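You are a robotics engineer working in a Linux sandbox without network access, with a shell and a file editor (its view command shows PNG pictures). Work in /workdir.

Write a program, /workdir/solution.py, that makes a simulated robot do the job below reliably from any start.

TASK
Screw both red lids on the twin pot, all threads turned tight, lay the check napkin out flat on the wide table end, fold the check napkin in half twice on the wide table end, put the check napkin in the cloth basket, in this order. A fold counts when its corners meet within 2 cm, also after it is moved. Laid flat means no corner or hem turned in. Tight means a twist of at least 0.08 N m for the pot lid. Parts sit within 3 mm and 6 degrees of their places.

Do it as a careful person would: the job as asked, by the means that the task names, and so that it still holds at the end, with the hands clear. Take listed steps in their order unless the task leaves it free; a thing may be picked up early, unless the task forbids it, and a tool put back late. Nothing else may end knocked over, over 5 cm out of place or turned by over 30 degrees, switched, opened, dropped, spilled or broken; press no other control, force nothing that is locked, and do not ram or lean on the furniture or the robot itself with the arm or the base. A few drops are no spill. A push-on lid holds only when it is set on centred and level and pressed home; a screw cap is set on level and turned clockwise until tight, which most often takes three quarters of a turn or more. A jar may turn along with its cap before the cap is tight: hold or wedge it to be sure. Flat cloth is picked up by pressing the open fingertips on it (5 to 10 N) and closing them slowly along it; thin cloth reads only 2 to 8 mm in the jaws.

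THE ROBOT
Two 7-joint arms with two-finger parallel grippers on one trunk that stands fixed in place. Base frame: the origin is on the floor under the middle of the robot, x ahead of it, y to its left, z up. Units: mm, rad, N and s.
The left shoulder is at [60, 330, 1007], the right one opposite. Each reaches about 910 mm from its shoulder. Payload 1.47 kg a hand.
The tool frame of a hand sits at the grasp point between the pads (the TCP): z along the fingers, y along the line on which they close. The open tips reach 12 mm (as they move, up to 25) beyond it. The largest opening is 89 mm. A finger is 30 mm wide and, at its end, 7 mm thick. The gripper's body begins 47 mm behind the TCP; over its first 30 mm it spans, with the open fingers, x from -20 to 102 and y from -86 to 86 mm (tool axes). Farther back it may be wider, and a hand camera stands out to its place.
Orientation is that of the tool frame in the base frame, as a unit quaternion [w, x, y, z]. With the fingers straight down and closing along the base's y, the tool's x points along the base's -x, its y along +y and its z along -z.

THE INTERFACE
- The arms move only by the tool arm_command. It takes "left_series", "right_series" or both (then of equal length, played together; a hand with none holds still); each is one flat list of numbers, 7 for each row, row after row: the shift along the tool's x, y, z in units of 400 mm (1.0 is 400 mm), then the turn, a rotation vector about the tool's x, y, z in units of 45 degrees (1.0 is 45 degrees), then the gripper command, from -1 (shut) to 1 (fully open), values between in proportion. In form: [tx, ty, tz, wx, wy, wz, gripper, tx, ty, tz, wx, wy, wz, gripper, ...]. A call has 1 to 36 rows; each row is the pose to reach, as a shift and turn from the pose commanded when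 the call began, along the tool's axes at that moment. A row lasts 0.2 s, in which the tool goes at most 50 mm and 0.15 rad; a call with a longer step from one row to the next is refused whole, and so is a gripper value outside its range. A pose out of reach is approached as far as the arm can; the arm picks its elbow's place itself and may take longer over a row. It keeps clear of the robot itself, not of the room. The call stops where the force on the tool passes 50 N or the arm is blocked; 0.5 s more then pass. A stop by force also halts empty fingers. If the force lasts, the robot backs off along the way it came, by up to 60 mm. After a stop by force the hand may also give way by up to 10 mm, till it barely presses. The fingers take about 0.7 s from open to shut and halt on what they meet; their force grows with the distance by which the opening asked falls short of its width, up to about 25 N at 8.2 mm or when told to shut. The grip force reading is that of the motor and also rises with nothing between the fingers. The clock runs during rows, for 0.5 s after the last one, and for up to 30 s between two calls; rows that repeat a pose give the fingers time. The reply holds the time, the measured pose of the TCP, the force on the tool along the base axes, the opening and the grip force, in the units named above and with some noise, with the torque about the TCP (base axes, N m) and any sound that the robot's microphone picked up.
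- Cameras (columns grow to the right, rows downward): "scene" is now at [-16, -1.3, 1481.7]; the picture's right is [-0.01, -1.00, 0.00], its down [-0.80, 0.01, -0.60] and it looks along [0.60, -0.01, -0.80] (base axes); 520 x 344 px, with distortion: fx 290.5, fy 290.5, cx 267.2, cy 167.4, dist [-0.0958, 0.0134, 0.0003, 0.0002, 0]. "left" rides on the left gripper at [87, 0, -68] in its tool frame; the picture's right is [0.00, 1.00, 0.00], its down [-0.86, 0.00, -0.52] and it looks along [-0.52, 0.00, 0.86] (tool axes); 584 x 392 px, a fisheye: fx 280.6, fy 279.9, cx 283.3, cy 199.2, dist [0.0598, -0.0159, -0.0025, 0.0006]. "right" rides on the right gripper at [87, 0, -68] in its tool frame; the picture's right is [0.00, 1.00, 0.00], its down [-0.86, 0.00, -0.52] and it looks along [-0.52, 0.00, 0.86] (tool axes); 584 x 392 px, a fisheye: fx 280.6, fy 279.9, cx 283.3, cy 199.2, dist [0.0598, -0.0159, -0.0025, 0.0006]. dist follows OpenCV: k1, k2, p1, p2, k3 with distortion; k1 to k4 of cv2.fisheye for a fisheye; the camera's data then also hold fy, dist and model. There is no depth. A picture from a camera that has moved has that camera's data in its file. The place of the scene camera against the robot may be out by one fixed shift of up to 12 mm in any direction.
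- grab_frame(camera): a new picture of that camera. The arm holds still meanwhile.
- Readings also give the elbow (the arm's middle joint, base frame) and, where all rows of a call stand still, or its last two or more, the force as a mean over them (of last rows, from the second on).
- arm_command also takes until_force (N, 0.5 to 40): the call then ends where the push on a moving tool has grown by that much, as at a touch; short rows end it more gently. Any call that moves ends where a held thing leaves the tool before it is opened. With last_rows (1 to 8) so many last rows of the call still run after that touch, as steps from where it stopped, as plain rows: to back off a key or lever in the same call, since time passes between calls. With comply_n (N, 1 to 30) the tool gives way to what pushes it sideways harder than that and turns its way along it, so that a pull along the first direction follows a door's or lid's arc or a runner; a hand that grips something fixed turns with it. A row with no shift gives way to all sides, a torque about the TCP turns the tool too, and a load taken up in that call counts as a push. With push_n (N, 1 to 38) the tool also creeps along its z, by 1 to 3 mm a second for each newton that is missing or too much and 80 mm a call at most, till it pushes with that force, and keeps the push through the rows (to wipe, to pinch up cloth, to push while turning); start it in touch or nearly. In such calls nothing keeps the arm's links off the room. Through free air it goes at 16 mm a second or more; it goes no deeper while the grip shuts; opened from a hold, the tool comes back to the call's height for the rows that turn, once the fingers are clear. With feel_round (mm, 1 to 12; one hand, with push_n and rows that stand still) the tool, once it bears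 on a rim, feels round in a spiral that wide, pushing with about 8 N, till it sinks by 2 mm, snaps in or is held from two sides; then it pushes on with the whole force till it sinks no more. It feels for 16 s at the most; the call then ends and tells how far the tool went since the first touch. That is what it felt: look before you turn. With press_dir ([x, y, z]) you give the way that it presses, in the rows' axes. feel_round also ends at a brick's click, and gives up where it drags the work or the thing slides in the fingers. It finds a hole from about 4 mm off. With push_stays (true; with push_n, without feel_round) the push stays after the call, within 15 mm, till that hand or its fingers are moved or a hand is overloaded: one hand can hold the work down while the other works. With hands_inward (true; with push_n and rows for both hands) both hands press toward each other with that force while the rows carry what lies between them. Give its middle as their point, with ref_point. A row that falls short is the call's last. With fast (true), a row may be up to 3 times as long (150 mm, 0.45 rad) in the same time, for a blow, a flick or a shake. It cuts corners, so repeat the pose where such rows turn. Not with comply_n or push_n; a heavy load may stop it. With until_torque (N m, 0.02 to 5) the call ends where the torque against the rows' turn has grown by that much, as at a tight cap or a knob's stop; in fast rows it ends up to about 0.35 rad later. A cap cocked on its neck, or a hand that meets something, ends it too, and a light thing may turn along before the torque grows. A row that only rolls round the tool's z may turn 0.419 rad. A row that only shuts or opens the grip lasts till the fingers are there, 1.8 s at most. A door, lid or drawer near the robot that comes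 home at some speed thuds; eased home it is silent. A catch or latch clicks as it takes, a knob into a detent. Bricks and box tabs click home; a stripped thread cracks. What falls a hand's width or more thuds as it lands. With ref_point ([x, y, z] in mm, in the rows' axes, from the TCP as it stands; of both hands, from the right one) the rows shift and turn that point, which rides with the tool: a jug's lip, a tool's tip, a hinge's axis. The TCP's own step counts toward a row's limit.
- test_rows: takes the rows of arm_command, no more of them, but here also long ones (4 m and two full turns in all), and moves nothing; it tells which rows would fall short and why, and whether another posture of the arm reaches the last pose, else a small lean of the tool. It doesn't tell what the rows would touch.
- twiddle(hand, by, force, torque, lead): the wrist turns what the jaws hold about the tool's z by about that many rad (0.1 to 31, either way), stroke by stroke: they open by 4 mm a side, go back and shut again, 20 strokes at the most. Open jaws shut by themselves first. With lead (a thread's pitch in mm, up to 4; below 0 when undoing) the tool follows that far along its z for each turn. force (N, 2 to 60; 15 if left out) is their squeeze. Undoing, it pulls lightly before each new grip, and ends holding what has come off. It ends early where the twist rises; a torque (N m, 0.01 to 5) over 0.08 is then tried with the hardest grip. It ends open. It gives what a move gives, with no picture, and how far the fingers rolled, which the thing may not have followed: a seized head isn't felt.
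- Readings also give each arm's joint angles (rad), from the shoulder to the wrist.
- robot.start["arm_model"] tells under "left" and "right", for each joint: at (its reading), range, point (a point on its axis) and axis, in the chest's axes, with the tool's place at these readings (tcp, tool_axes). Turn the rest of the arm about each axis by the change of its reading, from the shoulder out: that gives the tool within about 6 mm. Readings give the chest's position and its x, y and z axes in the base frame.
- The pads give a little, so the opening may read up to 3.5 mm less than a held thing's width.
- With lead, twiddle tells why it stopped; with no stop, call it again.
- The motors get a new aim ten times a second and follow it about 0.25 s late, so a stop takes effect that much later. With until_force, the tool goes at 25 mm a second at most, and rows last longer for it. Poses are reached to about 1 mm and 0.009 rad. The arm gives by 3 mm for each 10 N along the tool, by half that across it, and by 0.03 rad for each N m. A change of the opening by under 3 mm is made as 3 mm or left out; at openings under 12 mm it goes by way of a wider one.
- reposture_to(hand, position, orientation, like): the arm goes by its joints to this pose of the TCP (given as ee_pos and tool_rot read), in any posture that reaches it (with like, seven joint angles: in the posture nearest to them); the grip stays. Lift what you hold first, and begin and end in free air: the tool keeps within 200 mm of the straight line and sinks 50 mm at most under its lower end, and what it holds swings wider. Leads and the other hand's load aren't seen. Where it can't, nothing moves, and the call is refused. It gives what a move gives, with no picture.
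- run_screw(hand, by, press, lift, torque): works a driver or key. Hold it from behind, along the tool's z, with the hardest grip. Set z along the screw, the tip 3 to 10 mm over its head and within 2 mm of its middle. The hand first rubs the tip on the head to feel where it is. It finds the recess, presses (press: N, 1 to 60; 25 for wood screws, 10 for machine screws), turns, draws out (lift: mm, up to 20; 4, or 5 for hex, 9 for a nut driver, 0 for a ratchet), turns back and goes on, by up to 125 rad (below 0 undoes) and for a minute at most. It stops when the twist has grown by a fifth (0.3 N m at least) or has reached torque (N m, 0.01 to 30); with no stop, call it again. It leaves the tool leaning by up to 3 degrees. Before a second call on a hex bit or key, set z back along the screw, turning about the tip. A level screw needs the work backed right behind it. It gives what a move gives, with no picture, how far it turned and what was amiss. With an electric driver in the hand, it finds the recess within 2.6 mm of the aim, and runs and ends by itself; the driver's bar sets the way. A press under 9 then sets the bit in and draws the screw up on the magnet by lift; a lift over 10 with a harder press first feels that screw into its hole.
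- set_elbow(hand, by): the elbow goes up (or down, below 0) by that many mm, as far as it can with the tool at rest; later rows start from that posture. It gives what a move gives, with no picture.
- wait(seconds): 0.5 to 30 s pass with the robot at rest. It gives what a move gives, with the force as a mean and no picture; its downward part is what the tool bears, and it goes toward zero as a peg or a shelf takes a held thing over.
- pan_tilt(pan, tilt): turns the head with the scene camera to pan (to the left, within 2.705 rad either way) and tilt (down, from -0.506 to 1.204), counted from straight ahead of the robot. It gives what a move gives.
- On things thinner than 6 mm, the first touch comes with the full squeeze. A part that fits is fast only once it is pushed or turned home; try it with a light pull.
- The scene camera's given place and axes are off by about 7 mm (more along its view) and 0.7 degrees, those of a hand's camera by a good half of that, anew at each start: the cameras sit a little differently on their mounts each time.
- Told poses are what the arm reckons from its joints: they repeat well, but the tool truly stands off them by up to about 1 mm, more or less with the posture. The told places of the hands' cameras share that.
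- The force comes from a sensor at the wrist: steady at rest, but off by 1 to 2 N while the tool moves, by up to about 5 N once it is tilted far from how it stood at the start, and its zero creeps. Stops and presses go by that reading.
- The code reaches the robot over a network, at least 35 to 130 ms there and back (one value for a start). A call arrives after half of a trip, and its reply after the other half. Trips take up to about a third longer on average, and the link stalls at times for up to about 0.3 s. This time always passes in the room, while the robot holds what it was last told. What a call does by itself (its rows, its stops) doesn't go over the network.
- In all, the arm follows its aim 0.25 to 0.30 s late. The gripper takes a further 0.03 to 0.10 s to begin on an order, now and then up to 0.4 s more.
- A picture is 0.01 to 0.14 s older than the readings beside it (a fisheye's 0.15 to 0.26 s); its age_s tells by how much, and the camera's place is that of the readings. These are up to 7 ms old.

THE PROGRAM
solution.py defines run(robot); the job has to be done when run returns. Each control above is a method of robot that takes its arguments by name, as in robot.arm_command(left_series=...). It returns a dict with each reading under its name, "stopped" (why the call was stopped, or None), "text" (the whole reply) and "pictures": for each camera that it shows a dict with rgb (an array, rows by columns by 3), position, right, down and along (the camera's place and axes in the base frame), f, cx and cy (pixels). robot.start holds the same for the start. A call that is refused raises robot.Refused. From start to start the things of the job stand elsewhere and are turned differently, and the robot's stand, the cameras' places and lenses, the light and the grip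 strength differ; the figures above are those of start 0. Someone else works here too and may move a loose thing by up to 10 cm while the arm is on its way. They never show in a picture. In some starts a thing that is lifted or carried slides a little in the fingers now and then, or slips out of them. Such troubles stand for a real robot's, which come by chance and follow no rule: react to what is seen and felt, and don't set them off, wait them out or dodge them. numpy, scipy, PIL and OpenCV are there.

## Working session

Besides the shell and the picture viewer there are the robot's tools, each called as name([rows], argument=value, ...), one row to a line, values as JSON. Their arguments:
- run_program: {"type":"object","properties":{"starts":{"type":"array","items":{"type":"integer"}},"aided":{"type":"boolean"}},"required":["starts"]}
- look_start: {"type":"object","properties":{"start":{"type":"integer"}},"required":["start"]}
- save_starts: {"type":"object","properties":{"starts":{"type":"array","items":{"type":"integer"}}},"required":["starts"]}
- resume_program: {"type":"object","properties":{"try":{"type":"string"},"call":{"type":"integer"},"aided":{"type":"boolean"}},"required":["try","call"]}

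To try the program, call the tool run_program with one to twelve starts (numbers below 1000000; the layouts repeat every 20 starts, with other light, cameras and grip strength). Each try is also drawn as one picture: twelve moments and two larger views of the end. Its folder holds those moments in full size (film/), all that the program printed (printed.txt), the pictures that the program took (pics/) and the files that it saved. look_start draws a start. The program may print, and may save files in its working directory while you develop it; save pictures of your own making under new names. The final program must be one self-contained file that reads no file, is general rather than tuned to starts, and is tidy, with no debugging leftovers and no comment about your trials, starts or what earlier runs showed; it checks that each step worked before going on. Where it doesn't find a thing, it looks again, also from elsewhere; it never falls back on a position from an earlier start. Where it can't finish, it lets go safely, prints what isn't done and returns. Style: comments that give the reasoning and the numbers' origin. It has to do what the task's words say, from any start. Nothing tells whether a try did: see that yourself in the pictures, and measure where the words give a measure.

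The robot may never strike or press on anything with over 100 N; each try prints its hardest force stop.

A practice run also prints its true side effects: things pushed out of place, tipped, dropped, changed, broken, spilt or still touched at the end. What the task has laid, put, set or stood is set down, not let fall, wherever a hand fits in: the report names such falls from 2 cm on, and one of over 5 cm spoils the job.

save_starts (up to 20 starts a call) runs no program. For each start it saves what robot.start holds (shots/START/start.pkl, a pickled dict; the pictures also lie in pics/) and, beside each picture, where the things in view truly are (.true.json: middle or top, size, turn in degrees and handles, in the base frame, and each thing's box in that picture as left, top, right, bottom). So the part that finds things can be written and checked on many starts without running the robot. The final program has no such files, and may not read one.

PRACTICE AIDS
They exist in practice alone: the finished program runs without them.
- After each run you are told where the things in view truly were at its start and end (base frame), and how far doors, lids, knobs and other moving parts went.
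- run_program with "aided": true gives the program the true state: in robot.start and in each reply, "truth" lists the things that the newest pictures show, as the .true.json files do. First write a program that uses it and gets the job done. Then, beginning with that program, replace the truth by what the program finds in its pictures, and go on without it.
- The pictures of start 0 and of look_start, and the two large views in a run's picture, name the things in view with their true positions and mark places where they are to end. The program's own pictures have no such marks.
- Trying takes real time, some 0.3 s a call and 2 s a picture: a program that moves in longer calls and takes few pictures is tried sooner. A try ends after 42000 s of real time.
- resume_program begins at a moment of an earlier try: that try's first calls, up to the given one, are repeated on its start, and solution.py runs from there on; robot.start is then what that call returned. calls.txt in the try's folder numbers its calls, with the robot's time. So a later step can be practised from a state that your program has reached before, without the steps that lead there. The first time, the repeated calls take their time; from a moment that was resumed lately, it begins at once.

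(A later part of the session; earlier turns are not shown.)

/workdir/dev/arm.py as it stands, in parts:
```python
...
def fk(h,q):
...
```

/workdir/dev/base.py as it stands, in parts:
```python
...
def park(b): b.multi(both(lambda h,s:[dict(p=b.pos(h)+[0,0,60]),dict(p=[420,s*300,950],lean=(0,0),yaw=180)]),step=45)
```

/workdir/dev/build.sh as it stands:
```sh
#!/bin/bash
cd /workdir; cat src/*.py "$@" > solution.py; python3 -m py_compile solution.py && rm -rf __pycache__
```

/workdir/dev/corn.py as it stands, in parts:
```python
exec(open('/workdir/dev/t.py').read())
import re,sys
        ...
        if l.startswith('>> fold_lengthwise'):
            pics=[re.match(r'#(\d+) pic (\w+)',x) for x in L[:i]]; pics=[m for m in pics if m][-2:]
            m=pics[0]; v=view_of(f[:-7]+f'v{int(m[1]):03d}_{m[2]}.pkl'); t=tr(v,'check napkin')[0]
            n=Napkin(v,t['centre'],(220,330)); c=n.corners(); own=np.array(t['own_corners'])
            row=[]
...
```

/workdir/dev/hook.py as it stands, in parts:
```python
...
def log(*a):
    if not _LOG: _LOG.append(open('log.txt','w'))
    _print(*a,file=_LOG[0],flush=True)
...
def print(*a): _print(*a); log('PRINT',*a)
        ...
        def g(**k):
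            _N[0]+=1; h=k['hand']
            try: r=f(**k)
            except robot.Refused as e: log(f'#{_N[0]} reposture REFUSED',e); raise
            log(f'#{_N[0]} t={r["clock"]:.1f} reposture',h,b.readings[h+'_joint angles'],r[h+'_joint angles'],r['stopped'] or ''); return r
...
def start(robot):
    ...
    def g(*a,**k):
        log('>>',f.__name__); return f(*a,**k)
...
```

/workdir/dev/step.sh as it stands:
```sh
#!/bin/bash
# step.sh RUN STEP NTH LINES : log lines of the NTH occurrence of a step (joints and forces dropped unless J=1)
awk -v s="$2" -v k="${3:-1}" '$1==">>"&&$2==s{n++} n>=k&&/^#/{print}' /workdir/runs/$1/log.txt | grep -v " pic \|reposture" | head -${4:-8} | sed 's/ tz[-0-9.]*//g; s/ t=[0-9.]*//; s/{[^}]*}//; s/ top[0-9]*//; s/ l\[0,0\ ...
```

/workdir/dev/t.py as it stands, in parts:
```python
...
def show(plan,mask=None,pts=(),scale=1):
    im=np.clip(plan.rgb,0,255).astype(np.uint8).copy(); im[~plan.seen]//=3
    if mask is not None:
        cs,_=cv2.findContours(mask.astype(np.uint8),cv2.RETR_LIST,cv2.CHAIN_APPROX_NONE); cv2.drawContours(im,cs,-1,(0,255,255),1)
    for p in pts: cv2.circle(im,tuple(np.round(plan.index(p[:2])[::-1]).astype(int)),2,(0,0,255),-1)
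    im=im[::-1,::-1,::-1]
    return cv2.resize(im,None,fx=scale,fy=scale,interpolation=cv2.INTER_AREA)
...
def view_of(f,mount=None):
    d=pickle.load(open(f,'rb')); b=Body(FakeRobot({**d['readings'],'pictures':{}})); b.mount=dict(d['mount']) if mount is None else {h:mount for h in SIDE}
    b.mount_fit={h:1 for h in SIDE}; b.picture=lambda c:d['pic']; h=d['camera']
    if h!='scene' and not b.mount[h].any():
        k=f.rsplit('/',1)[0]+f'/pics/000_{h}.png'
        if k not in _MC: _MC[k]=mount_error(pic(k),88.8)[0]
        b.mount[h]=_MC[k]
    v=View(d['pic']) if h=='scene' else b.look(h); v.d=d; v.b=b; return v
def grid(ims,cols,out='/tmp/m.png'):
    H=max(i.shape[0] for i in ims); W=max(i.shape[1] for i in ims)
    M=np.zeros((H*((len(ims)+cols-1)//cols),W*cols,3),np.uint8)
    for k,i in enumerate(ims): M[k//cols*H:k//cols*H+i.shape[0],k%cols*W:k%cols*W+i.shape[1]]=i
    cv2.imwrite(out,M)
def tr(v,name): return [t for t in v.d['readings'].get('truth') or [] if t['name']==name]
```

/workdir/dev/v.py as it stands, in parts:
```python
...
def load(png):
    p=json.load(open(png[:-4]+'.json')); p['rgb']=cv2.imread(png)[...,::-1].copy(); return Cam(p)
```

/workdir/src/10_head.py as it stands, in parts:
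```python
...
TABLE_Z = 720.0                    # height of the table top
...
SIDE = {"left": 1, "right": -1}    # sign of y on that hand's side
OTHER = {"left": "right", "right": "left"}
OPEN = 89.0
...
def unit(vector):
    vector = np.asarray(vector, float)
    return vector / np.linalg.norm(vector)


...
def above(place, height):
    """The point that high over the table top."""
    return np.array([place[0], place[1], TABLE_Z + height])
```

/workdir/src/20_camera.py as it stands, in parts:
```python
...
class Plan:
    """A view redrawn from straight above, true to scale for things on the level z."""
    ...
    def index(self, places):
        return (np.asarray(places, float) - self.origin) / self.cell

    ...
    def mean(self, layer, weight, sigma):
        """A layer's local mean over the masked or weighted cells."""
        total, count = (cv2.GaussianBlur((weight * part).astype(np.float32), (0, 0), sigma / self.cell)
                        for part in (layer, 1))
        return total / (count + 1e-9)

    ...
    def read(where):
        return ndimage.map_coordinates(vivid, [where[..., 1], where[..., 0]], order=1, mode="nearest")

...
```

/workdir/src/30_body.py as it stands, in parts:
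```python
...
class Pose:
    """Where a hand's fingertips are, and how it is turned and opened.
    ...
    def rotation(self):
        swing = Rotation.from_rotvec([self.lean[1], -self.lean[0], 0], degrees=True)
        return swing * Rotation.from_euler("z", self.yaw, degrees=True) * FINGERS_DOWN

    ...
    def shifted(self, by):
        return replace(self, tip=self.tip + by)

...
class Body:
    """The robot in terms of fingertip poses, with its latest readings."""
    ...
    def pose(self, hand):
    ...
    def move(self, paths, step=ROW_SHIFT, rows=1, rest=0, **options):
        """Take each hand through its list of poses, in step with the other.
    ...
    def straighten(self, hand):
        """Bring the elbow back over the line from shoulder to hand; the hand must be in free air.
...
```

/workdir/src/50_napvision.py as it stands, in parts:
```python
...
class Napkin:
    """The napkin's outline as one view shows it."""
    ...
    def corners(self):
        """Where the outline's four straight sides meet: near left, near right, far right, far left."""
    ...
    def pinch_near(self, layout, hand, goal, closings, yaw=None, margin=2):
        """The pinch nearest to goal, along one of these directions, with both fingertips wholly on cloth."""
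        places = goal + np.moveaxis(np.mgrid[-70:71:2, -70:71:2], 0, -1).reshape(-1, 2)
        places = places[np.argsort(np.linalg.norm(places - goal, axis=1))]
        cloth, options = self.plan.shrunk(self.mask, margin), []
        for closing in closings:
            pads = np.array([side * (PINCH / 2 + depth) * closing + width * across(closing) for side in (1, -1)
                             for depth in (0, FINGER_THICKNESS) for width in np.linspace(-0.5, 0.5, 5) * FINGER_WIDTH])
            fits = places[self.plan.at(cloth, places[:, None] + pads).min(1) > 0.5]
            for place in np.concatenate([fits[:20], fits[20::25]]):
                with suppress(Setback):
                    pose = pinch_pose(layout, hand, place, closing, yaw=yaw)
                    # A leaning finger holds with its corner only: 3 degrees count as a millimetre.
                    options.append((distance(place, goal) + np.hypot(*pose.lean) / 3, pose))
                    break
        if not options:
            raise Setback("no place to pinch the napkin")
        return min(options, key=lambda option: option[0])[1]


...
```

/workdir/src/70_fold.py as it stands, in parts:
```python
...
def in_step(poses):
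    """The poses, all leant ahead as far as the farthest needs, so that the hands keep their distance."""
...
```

```bash
cd /workdir && for a in "60 2" "62 1" "71 1"; do set -- $a; echo == $a; dev/step.sh 056_start$1 put_in_basket $2 9 | cut -c1-200; done; grep -n "fold_lengthwise" -B6 runs/056_start76/log.txt | cut -c1-120 | head -12
```

```text
== 60 2
#287 L[528,384,253] y180 l[15,0] op88.7 | [[539,13,723],[547,18,724],[547,18,728],[547,29,726]] o0.26
#289 L[479.8,216.0,9.1] y180 op24.1 
#290 L[480.4,210.5,2.5] y179 e6.7 op2.9 | [[539,16,723],[547,20,724],[547,21,728],[547,30,726]] o0.25
#291 L[479,223,17] y179 op2.9 | [[541,29,723],[549,34,725],[549,34,728],[549,44,726]] o0.24
#292 L[554.9,470.4,11.4] y180 op2.9 | [[612,277,730],[618,278,731],[616,277,733],[612,277,729]] o0.25
#293 L[554.8,470.4,11.4] y180 op20.0 | [[612,277,730],[618,278,731],[616,277,733],[612,277,729]] o0.26
#294 L[554,470,81] y180 op20.0 
#295 L[525,377,267] y180 l[16,0] op88.7 R[350,-440,240] y180 op88.7 
#297 L[521,362,287] y20 op88.7 R[350,-440,240] y180 op88.7 
== 62 1
#198 L[458,437,253] y180 l[15,0] op88.7 | [[475,32,724],[487,44,726],[486,41,729],[485,55,729]] o0.26
#200 L[423.8,241.6,8.8] y178 op24.3 
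#201 L[424.4,235.5,4.4] y178 op3.2 | [[476,33,724],[488,45,726],[487,43,729],[485,55,729]] o0.26
#202 L[424,248,18] y178 op3.2 | [[479,47,724],[490,59,727],[489,57,730],[487,69,729]] o0.25
#203 L[493.1,514.1,11.5] y170 op3.2 | [[523,308,729],[534,316,728],[532,314,731],[524,312,728]] o0.25
#204 L[493.1,514.0,11.5] y170 op19.9 | [[523,308,729],[534,316,728],[532,314,731],[524,312,728]] o0.26
#205 L[492,515,81] y170 op19.9 
#206 L[447,422,267] y180 l[16,0] op88.7 R[350,-441,241] y180 op88.7 
#208 L[444,400,287] y27 op88.7 R[349,-440,240] y180 op88.7 
== 71 1
#372 L[596,378,253] y180 l[15,0] op88.7 | [[583,7,722],[591,14,721],[594,10,730],[590,22,727]] o0.26
#374 L[530.7,208.4,10.6] y178 op23.9 
#375 L[530.1,202.4,6.4] y179 op2.9 | [[583,7,722],[591,14,721],[594,10,730],[590,22,727]] o0.25
#376 L[531,215,19] y179 op2.9 | [[585,18,723],[593,25,722],[595,22,731],[591,33,728]] o0.25
#377 L[631.7,474.5,10.8] y182 op2.9 | [[697,283,729],[702,286,728],[703,283,735],[699,286,728]] o0.26
#378 L[631.6,474.5,10.9] y182 op19.6 
#379 L[632,475,82] y182 op19.6 
#380 L[607,382,266] y180 l[16,0] op88.7 R[350,-440,240] y180 op86.8 
#382 L[602,367,287] y20 op88.7 R[350,-440,240] y180 op86.8 
181-#142 t=304.7 L[454,134,269] y180 l[16,0] e2.2 op88.4 F[1.0,-0.9,-0.3] tz0.03 j=[0.6,-0.3,-0.1,2.3,-0.2,0.9,0.6] R[35
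182-#143 pic left
183-#144 t=311.0 L[447,127,287] y10 l[0,0] e0.5 op88.4 F[0.6,-0.7,0.1] tz0.0 j=[0.9,-0.2,-0.4,2.0,-0.1,1.3,-2.4] R[351,-
184-#145 pic left
185-MEAS [[359, 342], [350, -72], [622, -72], [630, 340]] [414.79998779296875, 272.1000061035156, 412.1000061035156, 270
186-TRUE [[633, 341, 724], [625, -72, 723], [351, -71, 721], [364, 333, 729]] [413.1, 499.3, 269.2, 274.0, 481.9, 404.3]
187:>> fold_lengthwise
--
353-#270 t=665.0 L[455,140,268] y180 l[16,0] e2.4 op88.8 F[1.1,-0.3,0.5] tz0.02 j=[-0.1,-0.4,0.5,2.3,0.1,0.9,0.4] R[349,
354-#271 pic left
355-#272 t=671.3 L[446,132,287] y10 l[0,0] e0.5 op88.8 F[0.7,-0.3,0.3] tz0.0 j=[0.3,-0.2,0.1,2.0,0.0,1.3,-2.5] R[350,-44
356-#273 pic left
```

```bash
cd /workdir && cat > dev/curl.py <<'E'
import re,sys,glob,numpy as np
for f in sorted(glob.glob('/workdir/runs/'+sys.argv[1]+'/log.txt')):
    last=None; step=''; out=[]
    for l in open(f):
        m=re.search(r'\| (\[\[.*\]\]) top\d+ o(\S+)',l)
        if m: last=np.array(eval(m[1]),float); o=float(m[2])
        if l.startswith('>>'):
            s=l.split()[1]
            if s in('draw_out','fold_lengthwise','square_up','iron') and last is not None and step in ('lay_back','draw_out','square_up','iron'):
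                d=lambda a,b:round(np.linalg.norm(last[a,:2]-last[b,:2]))
                far=['F' if last[k,0]>last[:,0].mean() else 'N' for k in range(4)]
                out.append(f"{step[:4]}:c1{far[1]}({d(1,2)},{d(1,0)},z{last[1,2]-720:.0f}) c3{far[3]}({d(3,0)},{d(3,2)},z{last[3,2]-720:.0f})")
            step=s
    print(f.split('/')[-2][-2:],' '.join(out))
E
python3 dev/curl.py '056_*'
```

```text
60 lay_:c1N(238,384,z-41) c3F(248,408,z1) draw:c1N(276,398,z7) c3F(267,409,z3) squa:c1N(275,410,z8) c3F(272,416,z1) lay_:c1N(232,403,z-40) c3F(260,397,z1) draw:c1N(270,404,z5) c3F(272,410,z1) squa:c1N(274,411,z5) c3F(273,415,z1)
61 lay_:c1N(235,404,z-42) c3F(236,398,z1) draw:c1N(275,411,z6) c3F(267,400,z1) squa:c1N(274,411,z6) c3F(268,404,z1) lay_:c1N(203,397,z-56) c3F(228,411,z1) lay_:c1N(236,384,z-37) c3F(230,409,z1) lay_:c1N(238,403,z-35) c3F(237,405,z1) lay_:c1F(229,410,z1) c3N(243,397,z-35) lay_:c1F(253,403,z3) c3N(245,401,z-36) lay_:c1N(229,402,z-26) c3F(210,398,z18) lay_:c1N(229,404,z-39) c3F(219,403,z17) lay_:c1N(224,395,z-38) c3F(225,401,z16)
62 lay_:c1N(235,390,z-40) c3F(226,410,z1) draw:c1N(275,400,z5) c3F(271,413,z1) squa:c1N(275,408,z5) c3F(273,416,z1) lay_:c1F(253,403,z9) c3N(231,366,z-39) lay_:c1F(194,404,z0) c3N(197,380,z2) lay_:c1F(200,402,z0) c3N(229,391,z-41) lay_:c1F(235,412,z1) c3N(231,403,z-38) lay_:c1F(217,408,z1) c3N(225,378,z-38) lay_:c1F(206,411,z1) c3N(194,395,z-38) lay_:c1N(233,395,z-49) c3F(235,385,z14) draw:c1N(265,400,z19) c3F(266,409,z13) squa:c1N(267,408,z19) c3F(267,410,z13)
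64 lay_:c1F(182,410,z1) c3N(231,372,z-45) lay_:c1F(241,413,z1) c3N(222,380,z1) lay_:c1F(230,400,z1) c3N(242,377,z-36) draw:c1F(269,413,z1) c3N(273,394,z9) squa:c1F(272,415,z1) c3N(273,400,z9) lay_:c1N(246,317,z-36) c3F(245,405,z1) draw:c1N(272,408,z7) c3F(265,395,z1) squa:c1N(273,411,z10) c3F(271,413,z1)
66 lay_:c1F(243,407,z14) c3N(235,399,z-40) draw:c1F(272,411,z14) c3N(270,403,z6) squa:c1F(273,412,z12) c3N(274,412,z1) lay_:c1F(232,404,z10) c3N(236,402,z-43) draw:c1F(274,413,z10) c3N(276,404,z4) squa:c1F(274,414,z10) c3N(277,412,z3)
67 lay_:c1N(239,393,z-40) c3F(215,405,z1) draw:c1N(272,401,z6) c3F(261,400,z1) squa:c1N(274,409,z7) c3F(264,406,z1) lay_:c1N(210,393,z-67) c3F(228,399,z2) lay_:c1N(233,405,z-40) c3F(234,402,z1) draw:c1N(271,410,z4) c3F(264,403,z1)
69 lay_:c1F(252,409,z1) c3N(227,331,z-46) lay_:c1F(237,407,z1) c3N(243,396,z-33) draw:c1F(275,413,z1) c3N(266,398,z9) squa:c1F(274,411,z1) c3N(270,408,z9) lay_:c1N(236,396,z-39) c3F(219,400,z1) draw:c1N(274,397,z8) c3F(257,403,z1) squa:c1N(275,409,z7) c3F(261,404,z1)
71 lay_:c1N(223,392,z-47) c3F(237,404,z1) lay_:c1F(232,406,z1) c3N(211,396,z-63) draw:c1F(262,404,z1) c3N(264,403,z8) lay_:c1N(240,397,z-37) c3F(244,400,z1) draw:c1N(270,399,z10) c3F(267,410,z1) squa:c1N(272,409,z9) c3F(269,412,z1)
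73 lay_:c1N(234,394,z-49) c3F(196,402,z1) draw:c1N(275,403,z5) c3F(266,407,z1) squa:c1N(276,409,z5) c3F(266,409,z1) lay_:c1F(259,405,z1) c3N(244,394,z-35) draw:c1F(273,414,z1) c3N(268,397,z11) squa:c1F(273,415,z1) c3N(269,405,z11)
76 lay_:c1F(230,409,z4) c3N(236,385,z-37) draw:c1F(274,414,z3) c3N(269,398,z9) squa:c1F(274,413,z3) c3N(269,404,z9) lay_:c1F(233,410,z1) c3N(247,391,z-29) draw:c1F(268,415,z1) c3N(267,397,z9) squa:c1F(270,415,z1) c3N(267,404,z9)
```

```bash
cd /workdir && python3 - <<'E'
import json,glob,numpy as np
for s in range(20):
    f=glob.glob(f'/workdir/shots/{s}/pics/*scene*.true.json')+glob.glob(f'/workdir/shots/{s}/*scene*.true.json')
    T=json.load(open(f[0])); T=T if isinstance(T,list) else T.get('things',T)
    if s==0: print([ (t['name'],t.get('size')) for t in T])
    o={t['name']:t for t in T}
    def box(t):
        a=np.radians(t['yaw']); R=np.array([[np.cos(a),-np.sin(a)],[np.sin(a),np.cos(a)]])
        return np.array(t['centre'][:2])+np.array([[1,1],[1,-1],[-1,-1],[-1,1]])*np.array(t['size'][:2])/2@R.T
    b=[t for n,t in o.items() if 'basket' in n]; tr=[t for n,t in o.items() if 'tray' in n]
    if not b or not tr: print(s,'missing',list(o)); continue
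    B,Tt=box(b[0]),box(tr[0])
    print(s,'basket',np.round(b[0]['centre'][:2]),round(b[0]['yaw']),'tray',np.round(tr[0]['centre'][:2]),round(tr[0]['yaw']),'edges',round(Tt[:,1].max()),round(B[:,1].min()),'gap',round(B[:,1].min()-Tt[:,1].max()),'mid',round((B[:,1].min()+Tt[:,1].max())/2))
E
for r in runs/056_*; do echo $r $(grep "^gap" $r/log.txt | head -2); done
```

```text
[('twin pot', [148.0, 72.0, 70.0]), ('pot lid', [58.0, 58.0, 14.0]), ('pot lid', [58.0, 58.0, 14.0]), ('check napkin', None), ('wide table end', [1380.0, 360.0]), ('cloth basket', [252.0, 192.0]), ('dish cloth', None), ('cloth basket', [260.0, 200.0, 35.0]), ('food container', [170.0, 122.0, 52.0])]
0 missing ['twin pot', 'pot lid', 'check napkin', 'wide table end', 'cloth basket', 'dish cloth', 'food container']
1 missing ['twin pot', 'pot lid', 'check napkin', 'wide table end', 'cloth basket', 'dish cloth']
2 basket [478. 394.] -101 tray [ 483. -234.] -95 edges -140 247 gap 387 mid 54
3 missing ['twin pot', 'pot lid', 'check napkin', 'wide table end', 'cloth basket', 'dish cloth']
4 missing ['twin pot', 'pot lid', 'check napkin', 'wide table end', 'cloth basket', 'dish cloth', 'food container']
5 basket [500. 425.] -94 tray [ 539. -239.] -90 edges -154 288 gap 442 mid 67
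6 missing ['twin pot', 'pot lid', 'check napkin', 'wide table end', 'cloth basket', 'dish cloth']
7 missing ['twin pot', 'pot lid', 'check napkin', 'wide table end', 'cloth basket', 'dish cloth', 'food container']
8 missing ['twin pot', 'pot lid', 'check napkin', 'wide table end', 'cloth basket', 'dish cloth', 'food container']
9 missing ['twin pot', 'pot lid', 'check napkin', 'wide table end', 'cloth basket', 'dish cloth', 'food container']
10 basket [530. 392.] -89 tray [ 533. -324.] -79 edges -220 260 gap 480 mid 20
11 basket [590. 350.] -92 tray [ 583. -286.] -86 edges -194 217 gap 410 mid 12
12 basket [530. 357.] -83 tray [ 536. -291.] -93 edges -200 216 gap 416 mid 8
13 basket [476. 331.] -88 tray [ 481. -326.] -87 edges -235 198 gap 433 mid -19
14 basket [589. 376.] -87 tray [ 585. -287.] -87 edges -196 241 gap 437 mid 22
15 missing ['twin pot', 'pot lid', 'check napkin', 'wide table end', 'cloth basket', 'dish cloth', 'food container']
16 basket [443. 497.] -91 tray [ 478. -197.] -86 edges -105 365 gap 470 mid 130
17 basket [578. 404.] -100 tray [ 588. -309.] -83 edges -211 259 gap 470 mid 24
18 missing ['twin pot', 'pot lid', 'check napkin', 'wide table end', 'cloth basket', 'dish cloth']
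19 basket [511. 367.] -84 tray [ 535. -360.] -90 edges -275 227 gap 502 mid -24
runs/056_start60 gap 396 [380. 18.] gap 430 [380. 33.]
runs/056_start61 gap 452 [ 530. -115.] gap 452 [ 530. -115.]
runs/056_start62 gap 404 [330. 58.] gap 434 [330. 71.]
runs/056_start64 gap 434 [382. 95.] gap 442 [382. 100.]
runs/056_start66 gap 482 [430. -69.] gap 482 [430. -68.]
runs/056_start67 gap 516 [480. 27.] gap 516 [482. 27.]
runs/056_start69 gap 512 [480. 96.] gap 510 [480. 95.]
runs/056_start71 gap 426 [428. 11.] gap 448 [428. 23.]
runs/056_start73 gap 450 [328. -17.] gap 450 [328. -16.]
runs/056_start76 gap 482 [328. 133.] gap 482 [328. 132.]
```

```bash
cd /workdir && cat > dev/elbow.py <<'E'
exec(open('/workdir/dev/arm.py').read())
import re,sys
for f in sorted(glob.glob('/workdir/runs/'+sys.argv[1]+'/log.txt')):
    step=''; best={}
    for l in open(f):
        if l.startswith('>>'): step=l.split()[1]
        for m in re.finditer(r'([LR])\[[^]]*\] y\S+ l\S+ e\S+ op\S+ F\S+ tz\S+ j=(\[[^]]*\])',l):
            h='left' if m[1]=='L' else 'right'; q=eval(m[2]); p,_=fk(h,q); e=p[3]
            k=(h[0]); v=e[1]*SIDE[h]
            if v>best.get(k,(0,))[0]: best[k]=(round(v),e.round().astype(int).tolist(),step,l.split()[0])
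    print(f.split('/')[-2][-2:],best)
E
python3 dev/elbow.py '056_*'; grep -n "blocked\|cabinet" runs/056_start66/log.txt runs/056_start66/printed.txt | cut -c1-330 | head; ls runs/056_start66
```

```text
60 {'l': (612, [120, 612, 934], 'catch_lowest', '#219'), 'r': (612, [120, -612, 934], 'catch_lowest', '#192')}
61 {'l': (497, [230, 497, 1186], 'catch_lowest', '#534'), 'r': (613, [149, -613, 1037], 'catch_lowest', '#149')}
62 {'l': (619, [121, 619, 968], 'catch_lowest', '#133'), 'r': (613, [121, -613, 939], 'catch_lowest', '#443')}
64 {'l': (612, [120, 612, 934], 'catch_lowest', '#181'), 'r': (609, [116, -609, 919], 'catch_lowest', '#250')}
66 {'l': (612, [120, 612, 934], 'catch_lowest', '#89'), 'r': (625, [92, -625, 1031], 'catch_lowest', '#111')}
67 {'l': (519, [223, 519, 1168], 'catch_lowest', '#89'), 'r': (497, [230, -497, 1186], 'catch_lowest', '#180')}
69 {'l': (621, [121, 621, 1002], 'catch_lowest', '#306'), 'r': (610, [118, -610, 924], 'catch_lowest', '#240')}
71 {'l': (612, [120, 612, 934], 'catch_lowest', '#79'), 'r': (621, [121, -621, 1002], 'catch_lowest', '#237')}
73 {'l': (614, [150, 614, 1002], 'catch_lowest', '#105'), 'r': (626, [92, -626, 997], 'catch_lowest', '#301')}
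76 {'l': (610, [118, 610, 924], 'catch_lowest', '#76'), 'r': (519, [223, -519, 1168], 'catch_lowest', '#234')}
runs/056_start66/log.txt:105:#91 t=161.7 L[619,162,224] y115 l[40,-86] e42.8 op88.9 F[-0.2,-1.3,-0.2] tz0.1 j=[1.8,-1.5,-1.7,2.2,0.7,0.3,-2.3]   stopped in row 6 (left hand): the arm was blocked (forearm on something outside); the commanded pose is now the measured one  | [[670,-67,964],[599,19,1201],[637,20,1421],[557,-49,1049]
runs/056_start66/log.txt:106:PRINT napkin: stopped in row 6 (left hand): the arm was blocked (forearm on something outside); the commanded pose is now the measured one
runs/056_start66/printed.txt:1:napkin: stopped in row 6 (left hand): the arm was blocked (forearm on something outside); the commanded pose is now the measured one
calls.txt
film
film.png
log.txt
pics
printed.txt
solution.py
state.pkl
v003_scene.pkl
v005_right.pkl
v007_right.pkl
v013_right.pkl
v015_right.pkl
v050_right.pkl
v052_right.pkl
v058_right.pkl
v060_right.pkl
v078_right.pkl
v080_right.pkl
v082_right.pkl
v084_right.pkl
v090_left.pkl
v099_right.pkl
v102_left.pkl
v108_right.pkl
v110_right.pkl
v119_left.pkl
v121_left.pkl
v128_scene.pkl
v132_right.pkl
v139_scene.pkl
v145_right.pkl
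v151_right.pkl
v156_right.pkl
v158_right.pkl
v160_right.pkl
v169_right.pkl
v171_right.pkl
v179_right.pkl
v182_right.pkl
v188_left.pkl
v190_left.pkl
v197_scene.pkl
v201_right.pkl
v208_scene.pkl
v213_left.pkl
v215_left.pkl
v222_scene.pkl
v226_left.pkl
v233_scene.pkl
v237_right.pkl
v239_right.pkl
v246_scene.pkl
v250_right.pkl
v257_scene.pkl
v263_right.pkl
v268_right.pkl
v273_right.pkl
v275_right.pkl
v277_right.pkl
v286_right.pkl
v288_right.pkl
```

```bash
cd /workdir && J=1 dev/step.sh 056_start67 catch_lowest 1 16 | sed 's/|.*//' ; echo; J=1 dev/step.sh 056_start60 catch_lowest 1 16 | sed 's/|.*//'; python3 - <<'E'
import pickle,numpy as np
AM=pickle.load(open('/workdir/shots/0/start.pkl','rb'))['arm_model']
for h in AM:
    if isinstance(AM[h],dict): print(h,np.round(AM[h]['range'],2).tolist())
E
```

```text
#86 R[619,1,699] y241 l[50,30] op2.4 j=[0.2,0.2,0.4,1.0,-0.1,1.0,-0.5] L[350,440,240] y180 op88.8 j=[-0.2,-0.6,-0.1,2.5,-0.1,1.2,-0.3] 
#87 L[456,90,225] y115 l[40,-86] op88.8 j=[1.7,-0.7,-1.7,2.7,1.8,0.9,-3.0] 
#89 L[656,183,225] y116 l[41,-86] op88.8 j=[2.1,-0.9,-2.1,2.0,1.4,0.9,-2.6] 
#91 L[564,43,264] y115 l[41,-86] op88.8 j=[2.1,-0.8,-1.8,2.3,1.9,0.8,-2.9] 
#92 L[620,-81,265] y115 l[40,-86] op88.8 j=[2.6,-0.9,-2.0,1.9,2.0,0.6,-3.1] 
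#93 L[619,-81,265] y115 l[40,-86] op2.0 j=[2.6,-0.9,-2.0,1.9,2.0,0.6,-3.1] 
#94 L[632,241,401] y90 l[2,0] op2.0 j=[2.8,-0.5,-2.3,0.9,-0.4,1.8,-1.2] R[632,-187,399] y270 l[4,0] op2.4 j=[0.1,0.5,0.3,1.0,-0.1,1.7,-1.3] 
#95 L[632,247,401] y90 l[2,0] e26.2 op2.0 j=[2.8,-0.5,-2.3,0.9,-0.4,1.8,-1.2] R[632,-192,399] y270 l[4,0] e27.9 op2.4 j=[0.1,0.4,0.3,1.0,-0.1,1.7,-1.3] ASKED 
#96 L[757,229,19] y90 l[2,0] op2.0 j=[2.9,-1.2,-2.4,1.0,-0.7,1.2,-1.1] R[759,-175,19] y270 l[4,0] op2.4 j=[0.1,1.1,0.2,1.0,-0.2,1.0,-1.2] 
#98 R[759,-175,19] y270 l[4,0] op45.6 j=[0.1,1.1,0.2,1.0,-0.2,1.0,-1.2] 
#99 R[759,-175,79] y270 l[4,0] op45.6 j=[0.1,1.0,0.2,1.0,-0.2,1.1,-1.3] 
#100 R[581,-94,151] y180 l[12,0] op88.8 j=[0.5,0.3,-0.0,2.0,-0.1,0.7,0.5] 
#102 R[634.6,-113.2,4.7] y66 op32.4 j=[0.6,0.8,-0.3,1.6,0.2,0.8,2.2] 
#103 R[636.6,-112.4,0.4] y66 op2.0 j=[0.6,0.8,-0.3,1.6,0.3,0.8,2.2] 
#104 R[635.1,-114.1,3.7] y66 op2.0 j=[0.6,0.8,-0.3,1.6,0.2,0.8,2.2] 
#105 L[742,204,292] y90 l[12,0] op2.0 j=[2.9,-0.8,-2.2,1.0,-0.7,1.4,-1.1] R[743,-151,294] y86 l[14,0] op2.0 j=[0.4,0.7,-0.3,1.0,0.1,1.3,1.9] 

#88 R[620,1,701] y240 l[50,30] op2.3 j=[0.5,0.2,0.1,1.0,-0.0,1.0,-0.5] L[350,440,240] y180 op88.7 j=[-0.3,-0.6,-0.1,2.5,-0.0,1.2,-0.3] 
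#89 L[457,90,226] y115 l[40,-86] op88.7 j=[1.0,0.1,-1.0,2.7,2.1,1.6,-2.8] 
#91 L[656,183,224] y115 l[40,-86] op88.7 j=[0.6,0.8,-0.9,2.0,2.2,1.9,-2.4] 
#93 L[590,96,269] y115 l[41,-86] op88.7 j=[0.9,0.4,-0.9,2.3,2.2,1.7,-2.5] 
#94 L[648,-27,269] y115 l[40,-86] op88.7 j=[0.9,0.6,-0.8,2.0,2.4,1.5,-2.4] 
#95 L[648,-27,269] y115 l[40,-86] op1.7 j=[0.9,0.6,-0.8,2.0,2.4,1.5,-2.4] 
#96 L[530,243,401] y90 op1.7 j=[1.1,0.1,-0.9,1.5,0.1,1.6,-1.4] R[529,-178,401] y270 op2.3 j=[0.3,0.1,0.0,1.4,0.0,1.6,-1.3] 
#97 L[530,247,401] y90 e32.6 op1.7 j=[1.1,0.1,-0.9,1.5,0.1,1.6,-1.4] R[529,-181,400] y270 e32.2 op2.3 j=[0.3,0.1,0.0,1.4,0.0,1.6,-1.3] ASKED 
#98 R[530,-182,401] y270 op88.7 j=[0.3,0.1,0.0,1.4,-0.0,1.6,-1.3] 
#99 L[618,-2,699] y120 l[50,-29] op1.7 j=[1.2,0.2,-0.9,1.0,0.3,1.0,-0.6] R[350,-440,241] y180 op88.7 j=[-0.1,-0.6,-0.2,2.5,-0.1,1.2,-0.3] 
#100 R[458,-90,225] y245 l[40,86] op88.7 j=[1.7,-0.8,-1.7,2.7,1.8,0.8,-3.1] 
#102 R[656,-184,225] y245 l[41,86] op88.7 j=[2.1,-1.0,-2.0,2.0,1.3,0.9,-2.6] 
#104 R[595,-111,310] y245 l[40,86] op88.7 j=[1.9,-0.7,-1.7,2.3,1.6,0.8,-2.6] 
#105 R[654,9,310] y245 l[41,86] op88.7 j=[2.4,-0.9,-1.9,1.9,1.8,0.6,-2.8] 
#106 R[653,9,310] y245 l[40,86] op1.7 j=[2.4,-0.9,-1.9,1.9,1.8,0.6,-2.8] 
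#107 L[530,223,399] y90 op1.7 j=[1.1,0.1,-0.9,1.5,0.1,1.6,-1.4] R[530,-158,399] y270 op1.7 j=[1.4,0.4,-1.4,1.4,0.4,1.7,-1.5] 
left [[-3.05, 3.05], [-2.02, 2.06], [-3.05, 3.05], [-0.05, 3.16], [-3.05, 3.05], [-1.66, 3.11], [-3.05, 3.05]]
right [[-3.05, 3.05], [-2.02, 2.06], [-3.05, 3.05], [-0.05, 3.16], [-3.05, 3.05], [-1.66, 3.11], [-3.05, 3.05]]
```

```bash
cd /workdir && cat > dev/tr1.py <<'E'
import re
def rows_of(b,hand,poses):
    s=b.pose(hand); back=s.rotation.inv()
    return np.round([[*back.apply(p.tcp-s.tcp)/400,*(back*p.rotation).as_rotvec()/(np.pi/4),np.clip(2*p.opening/OPEN-1,-1,1)] for p in poses],6).ravel().tolist()
def run(robot):
    b=Body(robot); b.park(*SIDE); first=True
    for outer in SIDE:
        near=OTHER[outer]
        def pair(x,y,h,l,op,sep=0):
            return in_step({outer:Pose(above((x,y+sep*SIDE[outer]),h),180,(0,0),op),near:Pose(above((x-99.5,y+sep*SIDE[near]),h),180+180*SIDE[outer],(l,0),op)})
        p=pair(540,0,160,10,OPEN,150); b.move({h:[p[h]] for h in SIDE}); [b.straighten(h) for h in SIDE]
        for x in (490,540,590,640,690):
            for l in (10,20):
                for h,op in ((4,OPEN),(185,0)):
                    out=[]
                    for sg in (-1,1):
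                        ys=sg*np.arange(0,331,30)
                        legs=[pair(x,0,130,l,op,150),pair(x,0,90,l,op)]+[pair(x,y,h,l,op) for y in ys]
                        t0=_time.time(); r=robot.test_rows(**{k+'_series':rows_of(b,k,[g[k] for g in legs]) for k in SIDE})
                        log('T',outer,x,l,h,sg,[int(g[outer].lean[0]) for g in legs[2:]],round(_time.time()-t0,1),repr(r['text'][:900]))
                        if first: log(list(r)); first=False
        b.move({h:[b.pose(h).shifted([0,60*SIDE[h],0])] for h in SIDE}); b.park(*SIDE)
E
dev/build.sh dev/hook.py dev/tr1.py
```

```text
(no output)
```

run_program(starts=[1], aided=true)

```text
start 1: the program crashed; ended at 12 s after 2 calls; force stops 0; side effects: none; picture: runs/057_start1/film.png
truly, at the start (base frame, mm): twin pot middle [733.0, -419.0, 759.0], turned -90.0 degrees; pot lid middle [627.0, -375.0, 731.0], turned -90.0 degrees; pot lid middle [628.0, -465.0, 731.0], turned -90.0 degrees; check napkin middle [731.0, -79.0, 739.0], its own corners [[668.0, -26.0, 724.0], [710.0, -160.0, 731.0], [683.0, -190.0, 738.0], [775.0, -6.0, 721.0]], 30% lying open; wide table end top [715.0, -100.0, 720.0], turned 90.0 degrees; cloth basket top [667.0, 238.0, 724.0], turned -89.0 degrees; cloth basket middle [667.0, 238.0, 737.0], turned -89.0 degrees; dish cloth middle [631.0, -701.0, 723.0], its own corners [[694.0, -757.0, 721.0], [695.0, -750.0, 723.0], [692.0, -750.0, 724.0], [689.0, -755.0, 725.0]], 27% lying open
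truly, at the end (base frame, mm): twin pot middle [733.0, -419.0, 759.0], turned -90.0 degrees; pot lid middle [627.0, -375.0, 731.0], turned -90.0 degrees; pot lid middle [628.0, -465.0, 731.0], turned -90.0 degrees; check napkin middle [731.0, -79.0, 739.0], its own corners [[668.0, -26.0, 724.0], [710.0, -160.0, 731.0], [683.0, -190.0, 738.0], [775.0, -6.0, 721.0]], 30% lying open; wide table end top [715.0, -100.0, 720.0], turned 90.0 degrees; cloth basket top [667.0, 238.0, 724.0], turned -89.0 degrees; cloth basket middle [667.0, 238.0, 737.0], turned -89.0 degrees; pot tray middle [678.0, -420.0, 726.0], turned -90.0 degrees; pastry brush middle [845.0, 440.0, 726.0], turned -94.0 degrees
Traceback (most recent call last):
  File "solution.py", line 1704, in run
    legs=[pair(x,0,130,l,op,150),pair(x,0,90,l,op)]+[pair(x,y,h,l,op) for y in ys]
                                                     ~~~~^^^^^^^^^^^^
  File "solution.py", line 1696, in pair
    return in_step({outer:Pose(above((x,y+sep*SIDE[outer]),h),180,(0,0),op),near:Pose(above((x-99.5,y+sep*SIDE[near]),h),180+180*SIDE[outer],(l,0),op)})
  File "solution.py", line 1359, in in_step
    raise Setback("out of the arms' reach")
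<run_path>.Setback: out of the arms' reach
```

```bash
cd /workdir && python3 - <<'E'
s=open('dev/tr1.py').read()
s=s.replace("""                        legs=[pair(x,0,130,l,op,150),pair(x,0,90,l,op)]+[pair(x,y,h,l,op) for y in ys]
""","""                        legs=[]
                        with suppress(Setback):
                            legs+=[pair(x,0,130,l,op,150),pair(x,0,90,l,op)]
                            for y in ys: legs.append(pair(x,y,h,l,op))
                        if len(legs)<3: log('T',outer,x,l,h,sg,'noreach'); continue
""")
open('dev/tr1.py','w').write(s)
E
dev/build.sh dev/hook.py dev/tr1.py; cut -c1-1200 runs/057_start1/log.txt | tail -3
```

```text
#1 t=6.4 L[350,440,240] y180 l[0,0] e0.1 op88.8 F[-0.1,-0.1,0.0] tz0.0 j=[-0.3,-0.6,-0.1,2.5,-0.0,1.2,-0.3] R[350,-440,240] y180 l[0,0] e0.5 op88.8 F[0.1,0.0,0.3] tz0.01 j=[-0.2,-0.6,-0.2,2.5,-0.1,1.2,-0.3]     | pot[733,-419,759]-90/0 lid[627,-375,731]-90/0 lid[628,-465,731]-90/0
#2 t=12.0 L[540,150,159] y180 l[0,0] e1.5 op88.8 F[-0.1,0.2,0.1] tz0.0 j=[0.1,0.2,0.3,2.0,-0.1,1.0,0.4] R[440,-149,161] y360 l[10,0] e1.4 op88.8 F[0.0,-0.1,0.4] tz0.01 j=[0.7,-0.2,-0.3,2.5,-0.2,0.7,-2.5]     | pot[733,-419,759]-90/0 lid[627,-375,731]-90/0 lid[628,-465,731]-90/0
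```

run_program(starts=[1])

```text
start 1: the program ran to its end; ended at 35 s after 87 calls; force stops 0; side effects: none; picture: runs/058_start1/film.png
truly, at the start (base frame, mm): twin pot middle [733.0, -419.0, 759.0], turned -90.0 degrees; pot lid middle [627.0, -375.0, 731.0], turned -90.0 degrees; pot lid middle [628.0, -465.0, 731.0], turned -90.0 degrees; check napkin middle [731.0, -79.0, 739.0], its own corners [[668.0, -26.0, 724.0], [710.0, -160.0, 731.0], [683.0, -190.0, 738.0], [775.0, -6.0, 721.0]], 30% lying open; wide table end top [715.0, -100.0, 720.0], turned 90.0 degrees; cloth basket top [667.0, 238.0, 724.0], turned -89.0 degrees; cloth basket middle [667.0, 238.0, 737.0], turned -89.0 degrees; dish cloth middle [631.0, -701.0, 723.0], its own corners [[694.0, -757.0, 721.0], [695.0, -750.0, 723.0], [692.0, -750.0, 724.0], [689.0, -755.0, 725.0]], 27% lying open
truly, at the end (base frame, mm): twin pot middle [733.0, -419.0, 759.0], turned -90.0 degrees; pot lid middle [627.0, -375.0, 731.0], turned -90.0 degrees; pot lid middle [628.0, -465.0, 731.0], turned -90.0 degrees; check napkin middle [731.0, -79.0, 739.0], its own corners [[668.0, -26.0, 724.0], [710.0, -160.0, 731.0], [683.0, -190.0, 738.0], [775.0, -6.0, 721.0]], 30% lying open; wide table end top [715.0, -100.0, 720.0], turned 90.0 degrees; cloth basket top [667.0, 238.0, 724.0], turned -89.0 degrees; pot tray middle [678.0, -420.0, 726.0], turned -90.0 degrees
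```

```bash
cd /workdir; grep "^T\|^\[" runs/058_start1/log.txt | head -6 | cut -c1-1100
```

```text
T left 490 10 4 -1 [0, 0, 0, 0, 0, 0, 0, 0, 6, 16, 30] 0.6 'every row is in reach'
['stopped', 'text', 'every row is in reach', 'pictures']
T left 490 10 4 1 [0, 0, 0, 0, 0, 0, 0, 0, 0, 0, 0, 12] 0.4 'every row is in reach'
T left 490 10 185 -1 [0, 0, 0, 0, 0, 0, 0, 6, 14, 22, 34, 52] 1.1 'left hand would fall short: row 14 (row 14: the arm would meet the other arm; short by 26.0 mm and 0.262 rad; another posture of the arm reaches the last pose)\nright hand would fall short: row 14 (row 14: joint 4 at its end (1 is at the shoulder); short by 30.0 mm and 0.297 rad; no clear posture reaches the last pose from here; it does with the tool turned by [-0.087, 0.192, -0.157] rad about the base axes)'
T left 490 10 185 1 [0, 0, 0, 0, 0, 0, 0, 0, 0, 0, 6, 20] 0.4 'every row is in reach'
T left 490 20 4 -1 [0, 0, 0, 0, 0, 0, 0, 0, 6, 16, 30] 0.5 'every row is in reach'
```

```bash
cd /workdir && python3 - <<'E'
import re
R={}
for l in open('runs/058_start1/log.txt'):
    if not l.startswith('T '): continue
    _,o,x,le,h,sg,rest=l.split(' ',6)
    if 'noreach' in rest: R.setdefault((o,x,le,h),{})[sg]='--'; continue
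    ln=eval(rest[:rest.index(']')+1]); bad=[int(k) for k in re.findall(r'row (\d+)',rest)]
    why=set(re.findall(r'other arm|joint \d|itself|reach',rest)) if bad else ''
    R.setdefault((o,x,le,h),{})[sg]=' '.join(('X' if bad and i+3>=min(bad) else str(v)) for i,v in list(enumerate(ln))[::int(sg)])+(f' {sorted(why-{"reach"})} r{min(bad)}' if bad else '')
for k,v in R.items(): print(*k,':',v['-1'],'|',v['1'])
E
```

```text
left 490 10 4 : 30 16 6 0 0 0 0 0 0 0 0 | 0 0 0 0 0 0 0 0 0 0 0 12
left 490 10 185 : X 34 22 14 6 0 0 0 0 0 0 0 ['joint 4', 'other arm'] r14 | 0 0 0 0 0 0 0 0 0 0 6 20
left 490 20 4 : 30 16 6 0 0 0 0 0 0 0 0 | 0 0 0 0 0 0 0 0 0 0 0 2
left 490 20 185 : X X 22 14 6 0 0 0 0 0 0 0 ['joint 4', 'other arm'] r13 | 0 0 0 0 0 0 0 0 0 0 0 10
left 540 10 4 : X 28 18 8 0 0 0 0 0 0 0 ['other arm'] r13 | 0 0 0 0 0 0 0 0 0 0 8 28
left 540 10 185 : X 32 22 14 8 2 0 0 0 0 0 ['other arm'] r13 | 0 0 0 0 0 0 0 0 0 4 14 30
left 540 20 4 : 52 28 18 8 0 0 0 0 0 0 0 | 0 0 0 0 0 0 0 0 0 0 0 18
left 540 20 185 : 46 32 22 14 8 2 0 0 0 0 0 | 0 0 0 0 0 0 0 0 0 0 4 20
left 590 10 4 : 48 30 20 12 6 0 0 0 0 0 | 0 0 0 0 0 0 0 0 0 6 20
left 590 10 185 : X 34 24 18 12 6 0 0 0 0 ['other arm'] r12 | 0 0 0 0 0 0 0 0 4 12 24 X ['other arm'] r14
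left 590 20 4 : 48 30 20 12 6 0 0 0 0 0 | 0 0 0 0 0 0 0 0 0 0 10
left 590 20 185 : 44 34 24 18 12 6 0 0 0 0 | 0 0 0 0 0 0 0 0 0 2 14 32
left 640 10 4 : X 34 24 16 10 6 0 0 0 ['other arm'] r11 | 0 0 0 0 0 0 0 0 8 20 42
left 640 10 185 : X 36 28 20 16 10 6 2 0 ['other arm'] r11 | 0 0 0 0 0 0 0 4 12 22 36
left 640 20 4 : 52 34 24 16 10 6 0 0 0 | 0 0 0 0 0 0 0 0 0 10 32
left 640 20 185 : 46 36 28 20 16 10 6 2 0 | 0 0 0 0 0 0 0 0 2 12 26 52
left 690 10 4 : 40 30 22 16 12 8 4 | 4 0 0 0 0 0 2 10 20 38
left 690 10 185 : X 40 32 26 20 16 12 8 ['other arm'] r10 | 8 6 2 0 0 2 8 14 24 34 X ['other arm'] r13
left 690 20 4 : 40 30 22 16 12 8 4 | 4 0 0 0 0 0 0 0 10 28
left 690 20 185 : 48 40 32 26 20 16 12 8 | 8 6 2 0 0 0 0 4 14 24 42
right 490 10 4 : X X X X X X X X 0 0 0 0 ['other arm'] r7 | 0 0 0 0 0 0 0 0 6 16 30
right 490 10 185 : X X X X X X X X X X 0 0 ['other arm'] r5 | 0 0 0 0 0 0 0 6 14 22 34 X ['joint 4', 'other arm'] r14
right 490 20 4 : 2 0 0 0 0 0 0 0 0 0 0 0 | 0 0 0 0 0 0 0 0 6 16 30
right 490 20 185 : 10 0 0 0 0 0 0 0 0 0 0 0 | 0 0 0 0 0 0 0 6 14 22 X X ['joint 4', 'other arm'] r13
right 540 10 4 : X X X X X X X X X 0 0 0 ['other arm'] r6 | 0 0 0 0 0 0 0 8 18 28 X ['other arm'] r13
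right 540 10 185 : X X X X X X X X X X X 0 ['other arm'] r4 | 0 0 0 0 0 2 8 14 22 32 X ['other arm'] r13
right 540 20 4 : 18 0 0 0 0 0 0 0 0 0 0 0 | 0 0 0 0 0 0 0 8 18 28 52
right 540 20 185 : 20 4 0 0 0 0 0 0 0 0 0 0 | 0 0 0 0 0 2 8 14 22 32 46
right 590 10 4 : X X X X X X X X X 0 0 ['other arm'] r5 | 0 0 0 0 0 6 12 20 30 48
right 590 10 185 : X X X X X X X X X X X X ['other arm'] r3 | X X X X X X X X X X ['other arm'] r3
right 590 20 4 : 10 0 0 0 0 0 0 0 0 0 0 | 0 0 0 0 0 6 12 20 30 48
right 590 20 185 : 32 14 2 0 0 0 0 0 0 0 0 0 | 0 0 0 0 6 12 18 24 34 44
right 640 10 4 : 42 20 8 0 0 0 0 0 0 0 0 | 0 0 0 6 10 16 24 34 X ['other arm'] r11
right 640 10 185 : 36 22 12 4 0 0 0 0 0 0 0 | 0 2 6 10 16 20 28 36 X ['other arm'] r11
right 640 20 4 : 32 10 0 0 0 0 0 0 0 0 0 | 0 0 0 6 10 16 24 34 52
right 640 20 185 : X 26 12 2 0 0 0 0 0 0 0 0 ['other arm'] r14 | 0 2 6 10 16 20 28 36 46
right 690 10 4 : 38 20 10 2 0 0 0 0 0 4 | 4 8 12 16 22 30 40
right 690 10 185 : X 34 24 14 8 2 0 0 2 6 8 ['other arm'] r13 | 8 12 16 20 26 32 40 X ['other arm'] r10
right 690 20 4 : 28 10 0 0 0 0 0 0 0 4 | 4 8 12 16 22 30 40
right 690 20 185 : X 24 14 4 0 0 0 0 2 6 8 ['other arm'] r13 | 8 12 16 20 26 32 40 48
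```

```bash
cd /workdir && cat > dev/corn2.py <<'E'
exec(open('/workdir/dev/t.py').read())
import re,sys
ims=[]
for f in sorted(glob.glob('/workdir/runs/'+sys.argv[1]+'/log.txt')):
    L=open(f).read().split('\n')
    for i,l in enumerate(L):
        if l.startswith('>> fold_lengthwise'):
            pics=[re.match(r'#(\d+) pic (\w+)',x) for x in L[:i]]; pics=[m for m in pics if m][-2:]
            vs=[view_of(f[:-7]+f'v{int(m[1]):03d}_{m[2]}.pkl') for m in pics]; t=tr(vs[1],'check napkin')[0]
            ns=[Napkin(v,t['centre'],(220,330)) for v in vs]; cm=np.mean([n.corners() for n in ns],0); own=np.array(t['own_corners'])
            o=np.array([own[np.linalg.norm(own[:,:2]-c,axis=1).argmin()] for c in cm]); off=np.median(o[:,:2]-cm,0)
            row=[]
            for k in (3,2):
                d=unit(np.sign(cm.mean(0)-cm[k]))
                for v,n in zip(vs,ns):
                    p=Plan(v,n.corners()[k]+18*d,38,TABLE_Z+2,0.5); im=show(p)
                    if v is vs[0]: cv2.putText(im,f"{f.split('/')[-2][-2:]} in{(o[k,:2]-off-cm[k])@d:.0f} z{o[k,2]-720:.0f}",(2,14),0,0.5,(255,255,255),1)
                    row.append(im)
            ims.append(np.hstack(row))
grid(ims[:16],2)
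E
python3 dev/corn2.py '056_*'
```

```text
(no output)
```

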